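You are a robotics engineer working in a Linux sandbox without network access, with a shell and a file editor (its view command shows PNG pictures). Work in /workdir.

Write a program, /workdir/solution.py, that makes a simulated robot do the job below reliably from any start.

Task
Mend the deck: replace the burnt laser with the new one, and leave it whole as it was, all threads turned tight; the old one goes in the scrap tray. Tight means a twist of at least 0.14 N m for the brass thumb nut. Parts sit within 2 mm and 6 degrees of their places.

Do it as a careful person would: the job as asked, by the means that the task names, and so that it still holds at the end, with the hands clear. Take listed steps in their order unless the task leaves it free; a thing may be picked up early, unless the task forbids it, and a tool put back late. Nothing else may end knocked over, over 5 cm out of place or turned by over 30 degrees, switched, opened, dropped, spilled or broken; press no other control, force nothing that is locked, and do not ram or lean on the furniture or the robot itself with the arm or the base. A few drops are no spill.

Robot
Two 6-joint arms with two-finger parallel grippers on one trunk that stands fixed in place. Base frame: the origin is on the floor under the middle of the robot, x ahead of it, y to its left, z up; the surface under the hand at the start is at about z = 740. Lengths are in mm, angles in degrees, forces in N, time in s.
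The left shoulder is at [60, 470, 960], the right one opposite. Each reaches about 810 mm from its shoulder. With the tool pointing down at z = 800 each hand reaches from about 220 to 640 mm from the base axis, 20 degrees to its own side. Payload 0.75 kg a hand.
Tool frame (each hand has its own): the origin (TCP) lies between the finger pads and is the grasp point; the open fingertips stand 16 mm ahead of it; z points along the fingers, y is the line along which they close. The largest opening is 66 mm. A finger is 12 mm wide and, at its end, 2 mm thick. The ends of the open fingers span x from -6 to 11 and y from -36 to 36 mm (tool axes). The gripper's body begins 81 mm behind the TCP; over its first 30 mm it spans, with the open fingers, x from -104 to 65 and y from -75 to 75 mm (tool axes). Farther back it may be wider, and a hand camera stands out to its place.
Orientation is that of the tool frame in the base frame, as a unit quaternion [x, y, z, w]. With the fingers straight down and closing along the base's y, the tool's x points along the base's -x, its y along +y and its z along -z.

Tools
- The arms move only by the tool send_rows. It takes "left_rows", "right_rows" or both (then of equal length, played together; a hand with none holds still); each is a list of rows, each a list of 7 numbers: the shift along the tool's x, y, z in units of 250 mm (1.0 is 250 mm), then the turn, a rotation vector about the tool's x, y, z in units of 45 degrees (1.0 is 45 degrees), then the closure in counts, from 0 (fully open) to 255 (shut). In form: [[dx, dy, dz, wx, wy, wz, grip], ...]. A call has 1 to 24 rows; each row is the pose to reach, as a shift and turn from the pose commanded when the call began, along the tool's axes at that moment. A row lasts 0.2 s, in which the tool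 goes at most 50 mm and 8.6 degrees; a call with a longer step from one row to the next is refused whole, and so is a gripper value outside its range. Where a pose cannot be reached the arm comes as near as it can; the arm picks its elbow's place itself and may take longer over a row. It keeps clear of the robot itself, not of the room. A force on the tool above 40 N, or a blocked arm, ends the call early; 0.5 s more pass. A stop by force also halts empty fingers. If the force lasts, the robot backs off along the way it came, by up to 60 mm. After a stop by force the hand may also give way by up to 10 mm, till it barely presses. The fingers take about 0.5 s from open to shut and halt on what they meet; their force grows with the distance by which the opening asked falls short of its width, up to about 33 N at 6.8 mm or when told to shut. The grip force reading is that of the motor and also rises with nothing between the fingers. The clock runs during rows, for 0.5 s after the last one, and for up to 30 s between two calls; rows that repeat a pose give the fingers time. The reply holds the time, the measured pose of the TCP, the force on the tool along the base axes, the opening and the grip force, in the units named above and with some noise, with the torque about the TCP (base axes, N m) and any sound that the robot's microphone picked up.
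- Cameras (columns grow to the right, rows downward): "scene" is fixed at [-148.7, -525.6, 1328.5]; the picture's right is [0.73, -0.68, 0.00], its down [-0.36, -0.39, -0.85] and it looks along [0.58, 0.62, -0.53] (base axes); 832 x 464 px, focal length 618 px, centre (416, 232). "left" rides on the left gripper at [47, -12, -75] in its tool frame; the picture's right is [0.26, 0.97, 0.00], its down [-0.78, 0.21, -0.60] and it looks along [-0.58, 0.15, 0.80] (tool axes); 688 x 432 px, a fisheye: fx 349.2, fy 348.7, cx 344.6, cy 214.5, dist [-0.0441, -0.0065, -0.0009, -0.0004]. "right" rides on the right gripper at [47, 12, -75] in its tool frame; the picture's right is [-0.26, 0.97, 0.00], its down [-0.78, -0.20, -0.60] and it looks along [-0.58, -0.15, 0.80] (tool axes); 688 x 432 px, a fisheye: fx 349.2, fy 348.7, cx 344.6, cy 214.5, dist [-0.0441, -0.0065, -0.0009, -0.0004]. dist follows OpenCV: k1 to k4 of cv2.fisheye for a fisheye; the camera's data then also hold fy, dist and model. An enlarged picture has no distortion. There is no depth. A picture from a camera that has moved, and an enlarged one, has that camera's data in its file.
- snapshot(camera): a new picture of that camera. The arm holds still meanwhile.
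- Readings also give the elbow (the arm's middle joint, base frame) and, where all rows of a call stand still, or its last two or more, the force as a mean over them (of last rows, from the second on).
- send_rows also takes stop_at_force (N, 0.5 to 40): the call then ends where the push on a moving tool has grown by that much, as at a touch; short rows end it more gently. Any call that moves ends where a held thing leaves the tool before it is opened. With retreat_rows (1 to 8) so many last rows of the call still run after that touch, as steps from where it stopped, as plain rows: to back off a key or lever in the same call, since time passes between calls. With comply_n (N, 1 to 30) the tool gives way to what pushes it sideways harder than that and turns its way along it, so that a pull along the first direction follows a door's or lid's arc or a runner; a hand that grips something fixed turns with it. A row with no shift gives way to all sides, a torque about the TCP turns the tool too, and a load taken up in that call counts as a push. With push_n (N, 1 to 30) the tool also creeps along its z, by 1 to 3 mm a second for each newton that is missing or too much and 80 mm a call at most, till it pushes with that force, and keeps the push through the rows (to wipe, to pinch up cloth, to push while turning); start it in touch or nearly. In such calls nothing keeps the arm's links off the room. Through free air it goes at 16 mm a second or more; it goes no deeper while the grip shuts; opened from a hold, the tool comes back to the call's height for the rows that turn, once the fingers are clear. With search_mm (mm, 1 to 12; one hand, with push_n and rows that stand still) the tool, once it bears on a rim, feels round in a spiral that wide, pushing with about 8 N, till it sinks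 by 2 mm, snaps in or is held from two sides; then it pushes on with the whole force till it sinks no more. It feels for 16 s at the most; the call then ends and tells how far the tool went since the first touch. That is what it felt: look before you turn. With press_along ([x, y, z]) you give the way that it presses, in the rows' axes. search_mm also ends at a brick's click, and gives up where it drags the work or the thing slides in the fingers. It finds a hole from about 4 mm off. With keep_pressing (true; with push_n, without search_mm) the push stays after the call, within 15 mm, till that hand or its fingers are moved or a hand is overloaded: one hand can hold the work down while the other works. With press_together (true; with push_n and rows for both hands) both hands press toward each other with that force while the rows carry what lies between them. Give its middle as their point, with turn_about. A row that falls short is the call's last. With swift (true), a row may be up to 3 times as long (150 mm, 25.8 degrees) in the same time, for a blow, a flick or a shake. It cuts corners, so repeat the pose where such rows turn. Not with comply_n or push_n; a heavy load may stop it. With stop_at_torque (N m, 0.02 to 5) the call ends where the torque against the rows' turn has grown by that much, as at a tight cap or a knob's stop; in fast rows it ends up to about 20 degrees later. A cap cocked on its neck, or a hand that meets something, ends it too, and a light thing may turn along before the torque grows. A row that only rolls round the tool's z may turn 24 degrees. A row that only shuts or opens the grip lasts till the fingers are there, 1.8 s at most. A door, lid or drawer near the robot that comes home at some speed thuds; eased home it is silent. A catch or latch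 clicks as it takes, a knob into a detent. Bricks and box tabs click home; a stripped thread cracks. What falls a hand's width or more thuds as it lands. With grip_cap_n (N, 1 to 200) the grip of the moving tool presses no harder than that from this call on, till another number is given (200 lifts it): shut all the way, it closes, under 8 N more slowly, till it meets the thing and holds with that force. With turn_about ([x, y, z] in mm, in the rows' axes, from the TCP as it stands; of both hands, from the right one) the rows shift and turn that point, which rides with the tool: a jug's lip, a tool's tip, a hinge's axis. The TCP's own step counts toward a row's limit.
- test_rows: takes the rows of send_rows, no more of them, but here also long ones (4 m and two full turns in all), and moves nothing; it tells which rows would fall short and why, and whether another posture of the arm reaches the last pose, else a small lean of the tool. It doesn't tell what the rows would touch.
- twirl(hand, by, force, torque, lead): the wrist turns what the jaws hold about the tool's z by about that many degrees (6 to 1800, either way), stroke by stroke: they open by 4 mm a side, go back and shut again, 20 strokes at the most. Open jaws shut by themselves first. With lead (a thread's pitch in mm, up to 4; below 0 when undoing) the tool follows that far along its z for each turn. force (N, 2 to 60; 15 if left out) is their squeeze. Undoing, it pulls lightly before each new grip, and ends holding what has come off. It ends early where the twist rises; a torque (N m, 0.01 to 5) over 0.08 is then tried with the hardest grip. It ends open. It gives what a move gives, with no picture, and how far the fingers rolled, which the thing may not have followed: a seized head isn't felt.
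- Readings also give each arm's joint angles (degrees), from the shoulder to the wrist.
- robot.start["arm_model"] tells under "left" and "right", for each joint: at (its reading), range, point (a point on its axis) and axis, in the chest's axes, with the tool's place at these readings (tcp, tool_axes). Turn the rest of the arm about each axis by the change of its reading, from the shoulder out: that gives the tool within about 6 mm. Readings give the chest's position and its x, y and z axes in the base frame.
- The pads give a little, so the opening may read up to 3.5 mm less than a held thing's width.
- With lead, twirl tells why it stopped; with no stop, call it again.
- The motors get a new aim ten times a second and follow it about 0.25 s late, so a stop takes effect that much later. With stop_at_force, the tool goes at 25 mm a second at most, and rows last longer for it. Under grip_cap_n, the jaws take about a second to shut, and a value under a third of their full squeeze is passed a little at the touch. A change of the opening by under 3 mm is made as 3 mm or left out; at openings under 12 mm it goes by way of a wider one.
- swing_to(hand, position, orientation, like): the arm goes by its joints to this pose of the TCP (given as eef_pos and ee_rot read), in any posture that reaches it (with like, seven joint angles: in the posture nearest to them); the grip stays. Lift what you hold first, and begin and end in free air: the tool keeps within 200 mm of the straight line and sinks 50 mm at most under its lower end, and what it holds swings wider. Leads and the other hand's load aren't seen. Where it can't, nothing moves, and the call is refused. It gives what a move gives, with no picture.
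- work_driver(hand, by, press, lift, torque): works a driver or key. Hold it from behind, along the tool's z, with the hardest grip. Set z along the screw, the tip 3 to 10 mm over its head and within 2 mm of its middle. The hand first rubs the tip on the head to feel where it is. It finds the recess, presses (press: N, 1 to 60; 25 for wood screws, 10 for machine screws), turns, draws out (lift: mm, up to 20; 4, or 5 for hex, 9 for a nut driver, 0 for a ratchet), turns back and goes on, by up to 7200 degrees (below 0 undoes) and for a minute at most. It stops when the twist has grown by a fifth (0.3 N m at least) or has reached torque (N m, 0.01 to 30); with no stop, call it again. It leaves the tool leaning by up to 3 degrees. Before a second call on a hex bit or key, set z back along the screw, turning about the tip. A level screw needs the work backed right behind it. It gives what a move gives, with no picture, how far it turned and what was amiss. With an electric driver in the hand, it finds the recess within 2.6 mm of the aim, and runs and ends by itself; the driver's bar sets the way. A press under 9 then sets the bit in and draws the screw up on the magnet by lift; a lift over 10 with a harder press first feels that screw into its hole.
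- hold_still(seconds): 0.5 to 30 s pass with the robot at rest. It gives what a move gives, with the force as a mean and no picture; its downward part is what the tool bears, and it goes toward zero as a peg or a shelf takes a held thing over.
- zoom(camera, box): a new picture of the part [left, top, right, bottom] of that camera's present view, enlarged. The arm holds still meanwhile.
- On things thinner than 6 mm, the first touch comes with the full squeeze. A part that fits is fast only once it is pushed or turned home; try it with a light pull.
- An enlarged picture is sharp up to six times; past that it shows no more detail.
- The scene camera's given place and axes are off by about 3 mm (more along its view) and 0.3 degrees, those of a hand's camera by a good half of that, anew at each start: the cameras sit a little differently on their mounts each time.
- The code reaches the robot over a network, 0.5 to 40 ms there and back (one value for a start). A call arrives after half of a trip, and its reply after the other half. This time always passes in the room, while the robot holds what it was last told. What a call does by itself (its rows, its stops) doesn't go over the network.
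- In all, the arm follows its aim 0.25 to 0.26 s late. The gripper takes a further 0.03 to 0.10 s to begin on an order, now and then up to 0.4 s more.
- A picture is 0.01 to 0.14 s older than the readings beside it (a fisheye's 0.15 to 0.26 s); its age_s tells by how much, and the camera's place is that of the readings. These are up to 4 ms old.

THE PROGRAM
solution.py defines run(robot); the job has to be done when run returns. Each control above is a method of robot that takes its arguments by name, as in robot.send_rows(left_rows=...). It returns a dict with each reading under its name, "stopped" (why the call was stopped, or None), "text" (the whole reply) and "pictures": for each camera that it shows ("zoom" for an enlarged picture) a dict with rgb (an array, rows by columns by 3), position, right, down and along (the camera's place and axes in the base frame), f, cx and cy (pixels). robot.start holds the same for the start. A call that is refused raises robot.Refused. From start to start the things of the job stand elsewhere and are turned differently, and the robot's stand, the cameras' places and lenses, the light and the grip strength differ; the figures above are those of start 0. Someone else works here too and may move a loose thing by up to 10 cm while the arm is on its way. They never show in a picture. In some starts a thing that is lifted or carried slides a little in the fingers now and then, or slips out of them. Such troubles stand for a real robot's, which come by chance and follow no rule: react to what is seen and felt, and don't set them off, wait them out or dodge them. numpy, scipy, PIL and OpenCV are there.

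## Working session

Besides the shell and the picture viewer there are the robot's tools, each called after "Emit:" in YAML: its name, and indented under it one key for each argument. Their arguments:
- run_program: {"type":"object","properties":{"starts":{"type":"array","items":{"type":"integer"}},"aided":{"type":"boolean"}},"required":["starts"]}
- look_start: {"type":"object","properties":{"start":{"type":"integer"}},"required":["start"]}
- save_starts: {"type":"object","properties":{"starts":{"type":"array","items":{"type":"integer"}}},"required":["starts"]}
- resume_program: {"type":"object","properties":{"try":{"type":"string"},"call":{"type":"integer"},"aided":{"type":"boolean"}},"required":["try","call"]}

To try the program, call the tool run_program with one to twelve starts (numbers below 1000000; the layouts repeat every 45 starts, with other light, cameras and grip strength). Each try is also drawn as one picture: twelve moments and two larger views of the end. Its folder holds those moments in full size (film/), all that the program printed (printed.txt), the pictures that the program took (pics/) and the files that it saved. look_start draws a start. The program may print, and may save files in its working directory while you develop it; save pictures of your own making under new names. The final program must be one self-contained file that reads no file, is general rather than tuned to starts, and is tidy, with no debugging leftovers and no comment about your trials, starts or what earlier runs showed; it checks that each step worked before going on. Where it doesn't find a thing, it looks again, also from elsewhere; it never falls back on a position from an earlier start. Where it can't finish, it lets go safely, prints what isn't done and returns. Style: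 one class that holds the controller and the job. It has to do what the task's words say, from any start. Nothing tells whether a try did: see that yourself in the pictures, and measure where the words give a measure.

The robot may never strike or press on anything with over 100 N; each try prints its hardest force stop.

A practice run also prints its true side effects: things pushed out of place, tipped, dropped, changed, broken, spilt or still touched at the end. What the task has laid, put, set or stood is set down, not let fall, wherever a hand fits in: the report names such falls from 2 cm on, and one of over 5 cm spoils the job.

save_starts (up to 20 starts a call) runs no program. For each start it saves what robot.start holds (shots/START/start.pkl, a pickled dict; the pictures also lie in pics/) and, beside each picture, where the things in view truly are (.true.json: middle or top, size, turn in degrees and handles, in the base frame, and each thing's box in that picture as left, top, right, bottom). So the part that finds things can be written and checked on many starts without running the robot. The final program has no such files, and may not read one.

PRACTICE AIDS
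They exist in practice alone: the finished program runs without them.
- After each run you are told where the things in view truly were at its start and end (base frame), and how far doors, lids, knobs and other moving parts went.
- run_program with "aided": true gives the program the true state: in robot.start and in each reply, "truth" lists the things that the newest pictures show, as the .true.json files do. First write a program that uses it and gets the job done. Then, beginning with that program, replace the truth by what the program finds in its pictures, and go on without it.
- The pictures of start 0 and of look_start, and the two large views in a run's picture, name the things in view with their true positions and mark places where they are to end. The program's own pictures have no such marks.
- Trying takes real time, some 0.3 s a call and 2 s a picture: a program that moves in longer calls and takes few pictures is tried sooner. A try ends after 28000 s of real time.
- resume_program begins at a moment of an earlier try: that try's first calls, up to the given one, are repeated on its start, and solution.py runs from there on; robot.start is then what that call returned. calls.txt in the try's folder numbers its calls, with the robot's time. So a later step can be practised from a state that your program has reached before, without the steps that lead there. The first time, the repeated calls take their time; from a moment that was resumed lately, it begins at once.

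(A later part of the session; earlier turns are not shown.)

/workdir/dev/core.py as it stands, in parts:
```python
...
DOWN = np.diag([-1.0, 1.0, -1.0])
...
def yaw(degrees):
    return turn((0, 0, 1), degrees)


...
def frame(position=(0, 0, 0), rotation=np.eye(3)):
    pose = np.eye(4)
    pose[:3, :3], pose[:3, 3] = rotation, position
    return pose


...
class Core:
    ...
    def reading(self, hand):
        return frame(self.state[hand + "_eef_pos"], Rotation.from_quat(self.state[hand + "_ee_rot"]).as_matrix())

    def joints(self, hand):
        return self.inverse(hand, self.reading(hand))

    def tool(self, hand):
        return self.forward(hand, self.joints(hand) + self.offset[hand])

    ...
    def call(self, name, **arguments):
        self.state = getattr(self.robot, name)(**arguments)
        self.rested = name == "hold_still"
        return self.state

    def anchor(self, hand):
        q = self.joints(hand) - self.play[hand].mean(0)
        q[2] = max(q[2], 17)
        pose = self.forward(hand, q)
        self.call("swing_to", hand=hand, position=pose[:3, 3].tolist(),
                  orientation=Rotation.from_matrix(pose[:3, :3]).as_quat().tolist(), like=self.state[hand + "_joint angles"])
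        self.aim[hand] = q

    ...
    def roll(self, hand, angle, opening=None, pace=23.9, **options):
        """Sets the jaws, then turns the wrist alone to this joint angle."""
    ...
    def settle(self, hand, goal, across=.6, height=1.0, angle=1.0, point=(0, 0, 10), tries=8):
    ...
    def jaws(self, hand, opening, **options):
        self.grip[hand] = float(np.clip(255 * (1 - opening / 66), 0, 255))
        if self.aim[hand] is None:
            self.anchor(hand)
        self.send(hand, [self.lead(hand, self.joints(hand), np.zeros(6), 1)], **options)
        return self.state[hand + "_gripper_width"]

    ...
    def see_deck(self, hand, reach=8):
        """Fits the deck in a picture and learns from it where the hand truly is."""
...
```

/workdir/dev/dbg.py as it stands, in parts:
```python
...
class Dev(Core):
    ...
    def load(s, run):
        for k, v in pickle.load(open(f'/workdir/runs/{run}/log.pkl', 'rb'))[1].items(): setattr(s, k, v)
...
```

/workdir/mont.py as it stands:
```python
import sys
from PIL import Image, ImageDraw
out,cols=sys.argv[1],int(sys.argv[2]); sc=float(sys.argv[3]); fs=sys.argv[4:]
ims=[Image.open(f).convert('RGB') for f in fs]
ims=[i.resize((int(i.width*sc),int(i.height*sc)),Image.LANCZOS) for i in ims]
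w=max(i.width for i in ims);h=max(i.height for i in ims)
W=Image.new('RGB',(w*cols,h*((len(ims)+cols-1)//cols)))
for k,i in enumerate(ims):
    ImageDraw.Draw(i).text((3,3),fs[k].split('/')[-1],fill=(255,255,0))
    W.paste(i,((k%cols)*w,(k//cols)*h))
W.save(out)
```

Emit:
resume_program:
  try: "016_start0"
  call: 527
  aided: true

```text
start 0: the program ran to its end; ended at 553 s after 24 calls; force stops 0; side effects: drive nut1 is still touched; picture: runs/017_start0/film.png
truly, at the start (base frame, mm): new laser middle [345.0, -270.0, 756.0], turned -145.0 degrees; clamp bridge middle [365.0, -40.0, 798.0], turned -90.0 degrees; laser clip middle [365.0, -76.0, 782.0], turned -90.0 degrees; brass thumb nut middle [365.0, 30.0, 808.0], turned -90.0 degrees; brass thumb nut middle [365.0, -110.0, 808.0], turned -90.0 degrees; burnt laser middle [365.0, -66.0, 776.0], turned -90.0 degrees; scrap tray top [380.0, 175.0, 752.0], turned -90.0 degrees; drive deck chassis middle [365.0, -40.0, 779.0], turned -90.0 degrees; scrap tray middle [380.0, 175.0, 759.0], turned -90.0 degrees; blue job tray middle [325.0, -40.0, 767.0], turned -90.0 degrees; leaflet middle [583.0, -13.0, 873.0], turned -89.0 degrees
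truly, at the end (base frame, mm): new laser middle [362.0, -67.0, 776.0], turned -91.0 degrees; clamp bridge middle [362.0, -40.0, 798.0], turned -91.0 degrees; laser clip middle [361.0, -76.0, 782.0], turned -91.0 degrees; brass thumb nut middle [244.0, 91.0, 755.0], turned -63.0 degrees; brass thumb nut middle [361.0, -110.0, 813.0], turned -163.0 degrees; burnt laser middle [423.0, -158.0, 756.0], turned -90.0 degrees; scrap tray top [380.0, 175.0, 752.0], turned -90.0 degrees; drive deck chassis middle [362.0, -40.0, 779.0], turned -91.0 degrees; blue job tray middle [325.0, -40.0, 767.0], turned -90.0 degrees; leaflet middle [583.0, -13.0, 873.0], turned -89.0 degrees; scrap tray middle [380.0, 175.0, 759.0], turned -90.0 degrees
 542.4 back tool [ 364.83 -109.8   826.98] q [ 51.56  31.87  89.33  -2.44  56.21 -42.  ] F [-10.1, -12.2, 6.0] T [0.14, -0.23, -0.09] w 20.3 32.7 None
   truth [('brass thu', [363.0, -112.0, 813.0], -161.0, 0)]
 544.3 back tool [ 364.82 -109.59  826.89] q [ 51.54  31.95  89.21  -2.35  56.32 -44.74] F [-8.9, -10.6, 6.3] T [0.03, -0.11, -0.25] w 20.3 32.7 None
   truth [('brass thu', [363.0, -112.0, 813.0], -161.0, 0)]
 546.1 back tool [ 365.   -110.14  826.82] q [ 51.38  31.92  89.28  -2.08  56.31 -49.68] F [-8.7, -10.4, 6.7] T [0.17, -0.35, -0.34] w 20.4 32.9 None
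   truth [('brass thu', [363.0, -112.0, 813.0], -161.0, 0)]
 547.9 back tool [ 365.85 -111.78  826.84] q [ 51.29  31.96  89.2   -2.39  56.62 -59.54] F [-3.8, -7.1, 8.4] T [0.04, -0.02, -0.32] w 20.6 33.0 None
   truth [('brass thu', [363.0, -111.0, 813.0], -161.0, 0)]
 549.8 back tool [ 369.4  -114.57  826.61] q [ 50.84  32.    89.19  -2.66  56.56 -80.56] F [-0.1, -5.4, 6.9] T [-0.31, 0.26, -0.05] w 18.7 33.0 None
   truth [('brass thu', [363.0, -111.0, 813.0], -164.0, 0)]
 551.6 back tool [ 372.67 -114.51  826.56] q [  50.68   31.96   89.26   -3.03   55.83 -100.25] F [3.9, -4.5, 4.7] T [-0.56, 0.24, 0.0] w 13.4 33.1 None
   truth [('brass thu', [361.0, -111.0, 813.0], -163.0, 0)]
```

```bash
cd /workdir; python3 mont.py pics/m.png 3 0.6 $(ls runs/017_start0/pics/*zoom.png | tail -n 6)
```

```text
(no output)
```

View /workdir/pics/m.png

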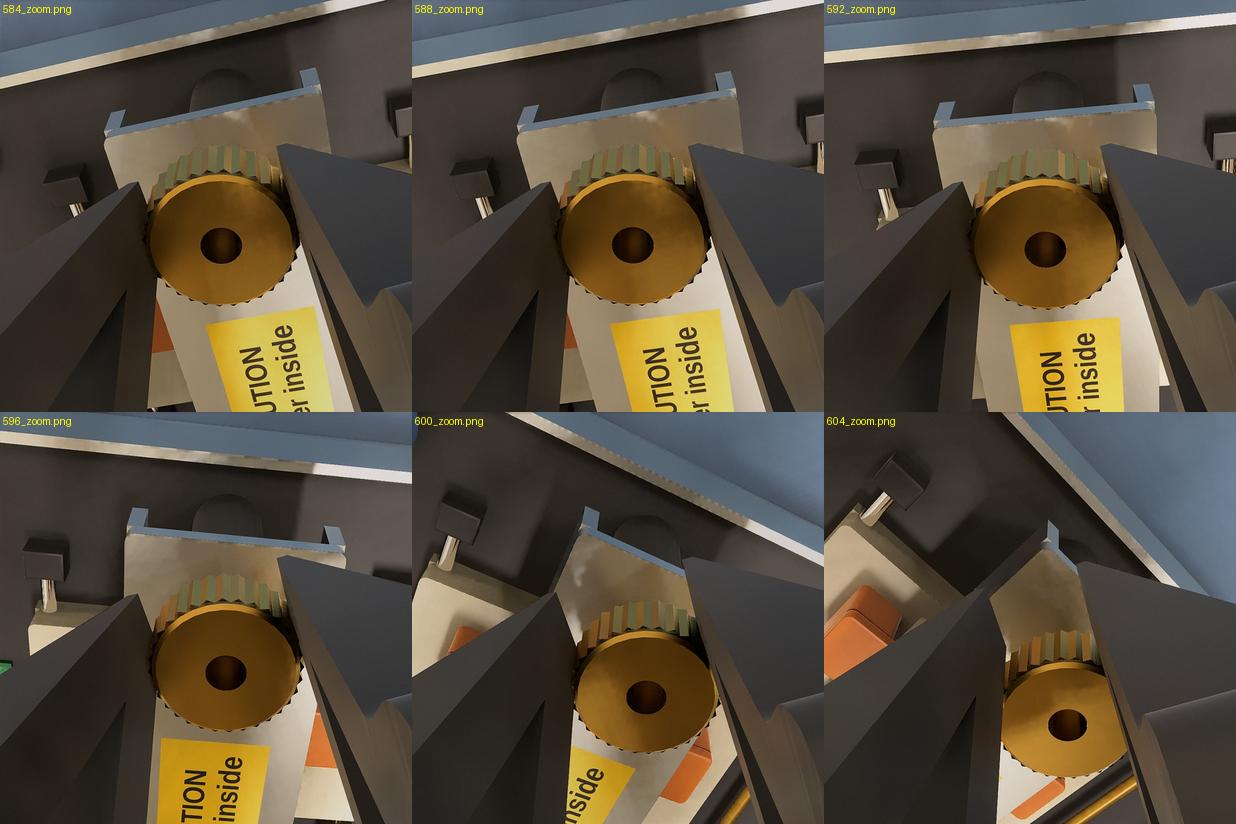

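```bash
cd /workdir/dev && cat > e13.py <<'E'
def run(robot):
    d=Dev(robot); d.load('016_start0')
    h='right'; d.grip[h]=255
    def go(a,dz=0):
        n=int(abs(a)/23)+1
        r=d.call('send_rows',right_rows=[[0,0,dz/250*k/n,0,0,a/45*k/n,255] for k in range(1,n+1)])
        t=[t for t in robot.snapshot(camera='scene')['truth'] if 'thumb' in t['name'] and t['centre'][2]>770][0]
        print(a,dz,'q6 %.1f z %.1f'%(d.joints(h)[5],d.tool(h)[2,3]),'Fz',r[h+'_ft_force'][2],'Tz',r[h+'_torque'][2],'w',r[h+'_gripper_width'],t['centre'],t['yaw'],t['tilt'],r.get('heard'),r['stopped'])
        return r[h+'_torque'][2]
    for a in (0,4,10,40,90,-90,-30,-15,-8,-8,-8,-8): 
        if go(a)<-.22: break
    go(3)
    for k in range(4):
        go(0,-6); 
        if go(-6)<-.22: go(5)
E
cd .. && cat dev/core.py dev/dbg.py dev/e13.py > solution.py
```

```text
(no output)
```

Emit:
resume_program:
  try: "016_start0"
  call: 527
  aided: true

```text
start 0: the program ran to its end; ended at 560 s after 42 calls; force stops 0; side effects: drive nut1 is still touched; picture: runs/018_start0/film.png
truly, at the start (base frame, mm): new laser middle [345.0, -270.0, 756.0], turned -145.0 degrees; clamp bridge middle [365.0, -40.0, 798.0], turned -90.0 degrees; laser clip middle [365.0, -76.0, 782.0], turned -90.0 degrees; brass thumb nut middle [365.0, 30.0, 808.0], turned -90.0 degrees; brass thumb nut middle [365.0, -110.0, 808.0], turned -90.0 degrees; burnt laser middle [365.0, -66.0, 776.0], turned -90.0 degrees; scrap tray top [380.0, 175.0, 752.0], turned -90.0 degrees; drive deck chassis middle [365.0, -40.0, 779.0], turned -90.0 degrees; scrap tray middle [380.0, 175.0, 759.0], turned -90.0 degrees; blue job tray middle [325.0, -40.0, 767.0], turned -90.0 degrees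; leaflet middle [583.0, -13.0, 873.0], turned -89.0 degrees
truly, at the end (base frame, mm): new laser middle [361.0, -69.0, 776.0], turned -91.0 degrees; clamp bridge middle [362.0, -43.0, 798.0], turned -91.0 degrees; laser clip middle [361.0, -79.0, 782.0], turned -91.0 degrees; brass thumb nut middle [244.0, 91.0, 755.0], turned -63.0 degrees; brass thumb nut middle [359.0, -115.0, 818.0], turned -120.0 degrees; burnt laser middle [423.0, -158.0, 756.0], turned -90.0 degrees; scrap tray top [380.0, 175.0, 752.0], turned -90.0 degrees; drive deck chassis middle [362.0, -43.0, 779.0], turned -91.0 degrees; blue job tray middle [325.0, -40.0, 767.0], turned -90.0 degrees; leaflet middle [583.0, -13.0, 873.0], turned -89.0 degrees; scrap tray middle [380.0, 175.0, 759.0], turned -90.0 degrees
0 0 q6 -40.0 z 827.0 Fz 4.4 Tz 0.13 w 20.3 [363.0, -112.0, 813.0] -163.0 0 None None
4 0 q6 -36.3 z 827.0 Fz 6.5 Tz 0.05 w 20.3 [363.0, -112.0, 813.0] -167.0 0 None None
10 0 q6 -26.1 z 826.9 Fz 5.5 Tz 0.02 w 20.3 [363.0, -112.0, 813.0] -177.0 0 None None
40 0 q6 13.3 z 826.8 Fz 4.4 Tz 0.05 w 20.3 [363.0, -112.0, 813.0] 143.0 0 None None
90 0 q6 103.0 z 826.6 Fz 6.2 Tz 0.01 w 20.3 [363.0, -112.0, 813.0] 53.0 0 None None
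-90 0 q6 14.7 z 826.7 Fz 7.3 Tz 0.02 w 20.3 [363.0, -112.0, 813.0] 141.0 0 None None
-30 0 q6 -15.3 z 826.8 Fz 6.4 Tz -0.05 w 20.3 [363.0, -111.0, 813.0] 171.0 0 None None
-15 0 q6 -30.4 z 826.9 Fz 7.8 Tz -0.03 w 20.3 [363.0, -111.0, 813.0] -173.0 0 None None
-8 0 q6 -38.3 z 826.9 Fz 9.4 Tz -0.1 w 20.3 [363.0, -111.0, 813.0] -165.0 0 None None
-8 0 q6 -46.9 z 826.2 Fz 5.6 Tz -0.04 w 20.3 [363.0, -111.0, 813.0] -157.0 0 None None
-8 0 q6 -54.4 z 826.3 Fz 4.7 Tz -0.08 w 20.3 [363.0, -111.0, 813.0] -150.0 0 None None
-8 0 q6 -62.8 z 826.3 Fz 5.4 Tz 0.04 w 20.3 [363.0, -111.0, 813.0] -141.0 0 None None
3 0 q6 -60.6 z 826.2 Fz 6.9 Tz 0.05 w 20.3 [363.0, -111.0, 813.0] -144.0 0 None None
0 -6 q6 -59.9 z 826.4 Fz 0.3 Tz -0.01 w 20.3 [363.0, -112.0, 813.0] -144.0 0 None None
-6 0 q6 -66.0 z 826.5 Fz 3.9 Tz -0.03 w 20.3 [363.0, -112.0, 813.0] -138.0 0 None None
0 -6 q6 -66.0 z 826.7 Fz -3.7 Tz -0.01 w 20.3 [363.0, -112.0, 813.0] -138.0 0 None None
-6 0 q6 -72.0 z 827.1 Fz -5.6 Tz 0.03 w 20.3 [363.0, -112.0, 813.0] -132.0 0 None None
0 -6 q6 -72.0 z 828.0 Fz -7.6 Tz 0.02 w 20.3 [362.0, -113.0, 814.0] -132.0 1 None None
-6 0 q6 -77.8 z 829.0 Fz -7.2 Tz 0.01 w 20.3 [361.0, -113.0, 815.0] -126.0 1 None None
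0 -6 q6 -78.0 z 831.3 Fz -7.3 Tz -0.03 w 20.3 [359.0, -115.0, 817.0] -126.0 2 None None
-6 0 q6 -83.6 z 831.7 Fz -6.5 Tz -0.01 w 20.3 [359.0, -115.0, 818.0] -120.0 2 None None
```

```bash
cd /workdir/dev && cat > e13.py <<'E'
def run(robot):
    d=Dev(robot); d.load('016_start0')
    h='right'; d.grip[h]=255; d.aim[h]=None; d.held[h]=None
    def heading(h):
        R=d.tool(h)[:3,:3]; return np.degrees(np.arctan2(-R[1,0],-R[0,0]))
    def say(tag):
        r=d.state; T=robot.snapshot(camera='scene')['truth']
        t=[t for t in T if 'thumb' in t['name'] and t['centre'][2]>770][0]; k=[t for t in T if 'deck' in t['name']][0]
        print(tag,'q6 %.1f'%d.joints(h)[5],'Fz',r[h+'_ft_force'][2],'Tz %.2f'%(d.reading(h)[:3,2]@r[h+'_torque']),'w',r[h+'_gripper_width'],t['centre'][2],t['yaw'],k['centre'][:2],k['yaw'],r.get('heard') or '',r['stopped'] or '')
        return d.reading(h)[:3,2]@r[h+'_torque']
    d.see_deck(h); d.anchor(h)
    d.roll(h,168); say('first')
    for k in range(5):
        d.roll(h,-168,30)
        d.settle(h,d.deck@frame((0,-70,53+19.5+max(0,4.-.93*k)),yaw(heading(h))@DOWN),across=1,height=1.5,angle=1.5,tries=3)
        if k<4: d.roll(h,168,0); say('stroke')
    d.roll(h,-168+190,0); say('part')
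    for k in range(28):
        d.roll(h,d.aim[h][5]+5)
        if say('%.0f'%d.aim[h][5])>.27: break
    print([k for k in d.call('hold_still',seconds=1)]); say('still')
    d.jaws(h,30); say('open')
E
cd .. && cat dev/core.py dev/dbg.py dev/e13.py > solution.py
```

```text
(no output)
```

Emit:
resume_program:
  try: "016_start0"
  call: 527
  aided: true

```text
start 0: the program ran to its end; ended at 611 s after 84 calls; force stops 0; side effects: none; picture: runs/019_start0/film.png
truly, at the start (base frame, mm): new laser middle [345.0, -270.0, 756.0], turned -145.0 degrees; clamp bridge middle [365.0, -40.0, 798.0], turned -90.0 degrees; laser clip middle [365.0, -76.0, 782.0], turned -90.0 degrees; brass thumb nut middle [365.0, 30.0, 808.0], turned -90.0 degrees; brass thumb nut middle [365.0, -110.0, 808.0], turned -90.0 degrees; burnt laser middle [365.0, -66.0, 776.0], turned -90.0 degrees; scrap tray top [380.0, 175.0, 752.0], turned -90.0 degrees; drive deck chassis middle [365.0, -40.0, 779.0], turned -90.0 degrees; scrap tray middle [380.0, 175.0, 759.0], turned -90.0 degrees; blue job tray middle [325.0, -40.0, 767.0], turned -90.0 degrees; leaflet middle [583.0, -13.0, 873.0], turned -89.0 degrees
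truly, at the end (base frame, mm): new laser middle [363.0, -68.0, 776.0], turned -91.0 degrees; clamp bridge middle [363.0, -43.0, 798.0], turned -91.0 degrees; laser clip middle [363.0, -79.0, 782.0], turned -91.0 degrees; brass thumb nut middle [244.0, 91.0, 755.0], turned -63.0 degrees; brass thumb nut middle [363.0, -113.0, 809.0], turned 123.0 degrees; burnt laser middle [423.0, -158.0, 756.0], turned -90.0 degrees; scrap tray top [380.0, 175.0, 752.0], turned -90.0 degrees; drive deck chassis middle [363.0, -43.0, 779.0], turned -91.0 degrees; blue job tray middle [325.0, -40.0, 767.0], turned -90.0 degrees; leaflet middle [583.0, -13.0, 873.0], turned -89.0 degrees; scrap tray middle [380.0, 175.0, 759.0], turned -90.0 degrees
0, -42.0] -90.0  
32 q6 31.6 Fz -2.9 Tz -0.12 w 20.8 810.0 -107.0 [364.0, -42.0] -90.0  
37 q6 36.6 Fz -3.5 Tz -0.08 w 20.8 810.0 -112.0 [364.0, -42.0] -90.0  
42 q6 41.5 Fz -2.8 Tz -0.05 w 20.8 810.0 -117.0 [364.0, -42.0] -90.0  
47 q6 46.9 Fz -2.7 Tz -0.07 w 20.8 810.0 -122.0 [364.0, -42.0] -90.0  
52 q6 51.7 Fz -3.3 Tz -0.09 w 20.8 810.0 -127.0 [364.0, -42.0] -90.0  
57 q6 56.9 Fz -2.9 Tz -0.03 w 20.8 810.0 -132.0 [364.0, -42.0] -90.0  
62 q6 61.9 Fz -1.4 Tz -0.09 w 20.8 810.0 -137.0 [364.0, -42.0] -90.0  
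67 q6 66.8 Fz -2.5 Tz -0.07 w 20.8 810.0 -142.0 [364.0, -42.0] -90.0  
72 q6 72.0 Fz -1.3 Tz -0.05 w 20.8 811.0 -147.0 [364.0, -42.0] -90.0  
77 q6 76.6 Fz -2.3 Tz -0.06 w 20.8 811.0 -152.0 [364.0, -42.0] -90.0  
82 q6 81.9 Fz -2.3 Tz -0.03 w 20.8 811.0 -157.0 [364.0, -42.0] -90.0  
87 q6 86.6 Fz -2.0 Tz -0.07 w 20.8 811.0 -162.0 [364.0, -42.0] -90.0  
92 q6 91.6 Fz -2.4 Tz -0.07 w 20.8 811.0 -167.0 [364.0, -42.0] -90.0  
97 q6 96.5 Fz -1.9 Tz -0.10 w 20.8 811.0 -172.0 [364.0, -42.0] -90.0  
102 q6 101.6 Fz -1.6 Tz -0.04 w 20.8 811.0 -177.0 [364.0, -42.0] -90.0  
107 q6 106.7 Fz -0.5 Tz 0.00 w 20.8 811.0 178.0 [364.0, -42.0] -90.0  
112 q6 111.5 Fz -1.4 Tz -0.10 w 20.8 811.0 173.0 [364.0, -42.0] -90.0  
117 q6 116.9 Fz 0.5 Tz -0.02 w 20.8 811.0 168.0 [364.0, -42.0] -90.0  
122 q6 121.7 Fz -1.1 Tz -0.02 w 20.8 811.0 163.0 [364.0, -42.0] -90.0  
127 q6 126.6 Fz -0.6 Tz -0.01 w 20.8 811.0 158.0 [364.0, -42.0] -90.0  
132 q6 131.8 Fz -2.6 Tz -0.09 w 20.8 811.0 153.0 [364.0, -42.0] -90.0  
137 q6 137.0 Fz 0.6 Tz -0.03 w 20.8 811.0 148.0 [364.0, -42.0] -90.0  
142 q6 141.6 Fz -2.8 Tz -0.04 w 20.8 811.0 143.0 [364.0, -42.0] -90.0  
147 q6 146.8 Fz -2.2 Tz -0.05 w 20.8 811.0 138.0 [364.0, -42.0] -90.0  
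152 q6 152.1 Fz -1.1 Tz -0.07 w 20.8 811.0 133.0 [364.0, -42.0] -90.0  
157 q6 156.5 Fz -3.6 Tz -0.10 w 20.8 811.0 128.0 [363.0, -42.0] -91.0  
162 q6 161.6 Fz -2.5 Tz -0.11 w 20.8 811.0 123.0 [363.0, -42.0] -91.0  
['stopped', 'text', 'time', 'left_eef_pos', 'left_ee_rot', 'left_ft_force', 'left_mean force', 'left_torque', 'left_gripper_width', 'left_grasp_force', 'left_joint angles', 'left_elbow', 'right_eef_pos', 'right_ee_rot', 'right_ft_force', 'right_mean force', 'right_torque', 'right_gripper_width', 'right_grasp_force', 'right_joint angles', 'right_elbow', 'chest position', 'chest axes', 'truth', 'pictures']
still q6 161.6 Fz -8.0 Tz -0.10 w 20.8 812.0 123.0 [363.0, -42.0] -91.0  
open q6 161.7 Fz -3.7 Tz 0.01 w 29.8 809.0 123.0 [363.0, -43.0] -91.0
```

```bash
cd /workdir; head -c -1900 runs/019_start0/printed.txt | cut -c1-190
```

```text
 541.7 deck right 0.79 [ 0.01 -0.23 -0.29] [-0.03 -0.03 -0.11]
first q6 167.3 Fz -3.7 Tz 0.01 w 20.3 813.0 -11.0 [363.0, -42.0] -91.0  
 549.7 settle right 1 [ 0.31  0.19  0.12  0.42  0.21 -0.1 ]
stroke q6 167.2 Fz 2.8 Tz 0.04 w 20.3 812.0 14.0 [363.0, -42.0] -91.0  
 557.4 settle right 0 [-0.22  0.48  1.03  0.29  0.29  0.  ]
stroke q6 167.4 Fz 3.5 Tz 0.05 w 20.5 811.0 42.0 [363.0, -42.0] -91.0  
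 565.1 settle right 0 [ 0.13  0.6   1.07  0.46  0.1  -0.  ]
stroke q6 167.1 Fz 0.6 Tz -0.03 w 20.6 810.0 67.0 [363.0, -42.0] -91.0  
 575.2 settle right 3 [ 1.33  0.36  1.29  0.23 -0.34 -0.03]
stroke q6 167.2 Fz 2.7 Tz -0.04 w 20.8 810.0 93.0 [363.0, -42.0] -91.0  
 583.8 settle right 1 [ 0.14  0.99  1.48  0.23 -0.34 -0.15]
part q6 21.0 Fz -1.8 Tz -0.07 w 20.8 810.0 -96.0 [364.0, -42.0] -90.0  
27 q6 26.9 Fz -1.7 Tz -0.05 w 20.8 810.0 -102.0 [364.0, -42.0] -90.0  
32 q6 31.6 Fz -2.9 Tz -0.12 w 20.8 810.0 -107.0 [364.0, -42.0] -90.0  
37 q6 36.6 Fz -3.5 Tz -0.08 w 20.8 810.0 -112.0 [364.0, -42.0] -90.0  
42 q6 41.5 Fz -2.8 Tz -0.05 w 20.8 810.0 -117.0 [364.0, -42.0] -90.0  
47 q6 46.9 Fz -2.7 Tz -0.07 w 20.8 810.0 -122.0 [364.0, -42.0] -90.0  
52 q6 51.7 Fz -3.3 Tz -0.09 w 20.8 810.0 -127.0 [364.0, -42.0] -90.0  
57 q6 56.9 Fz -2.9 Tz -0.03 w 20.8 810.0 -132.0 [364.0, -42.0] -90.0  
62 q6 61.9 Fz -1.4 Tz -0.09 w 20.8 810.0 -137.0 [364.0, -42.0] -90.0  
67 q6 66.8 Fz -2.5 Tz -0.07 w 20.8 810.0 -142.0 [364.0, -42.0] -90.0  
72 q6 72.0 Fz 
```

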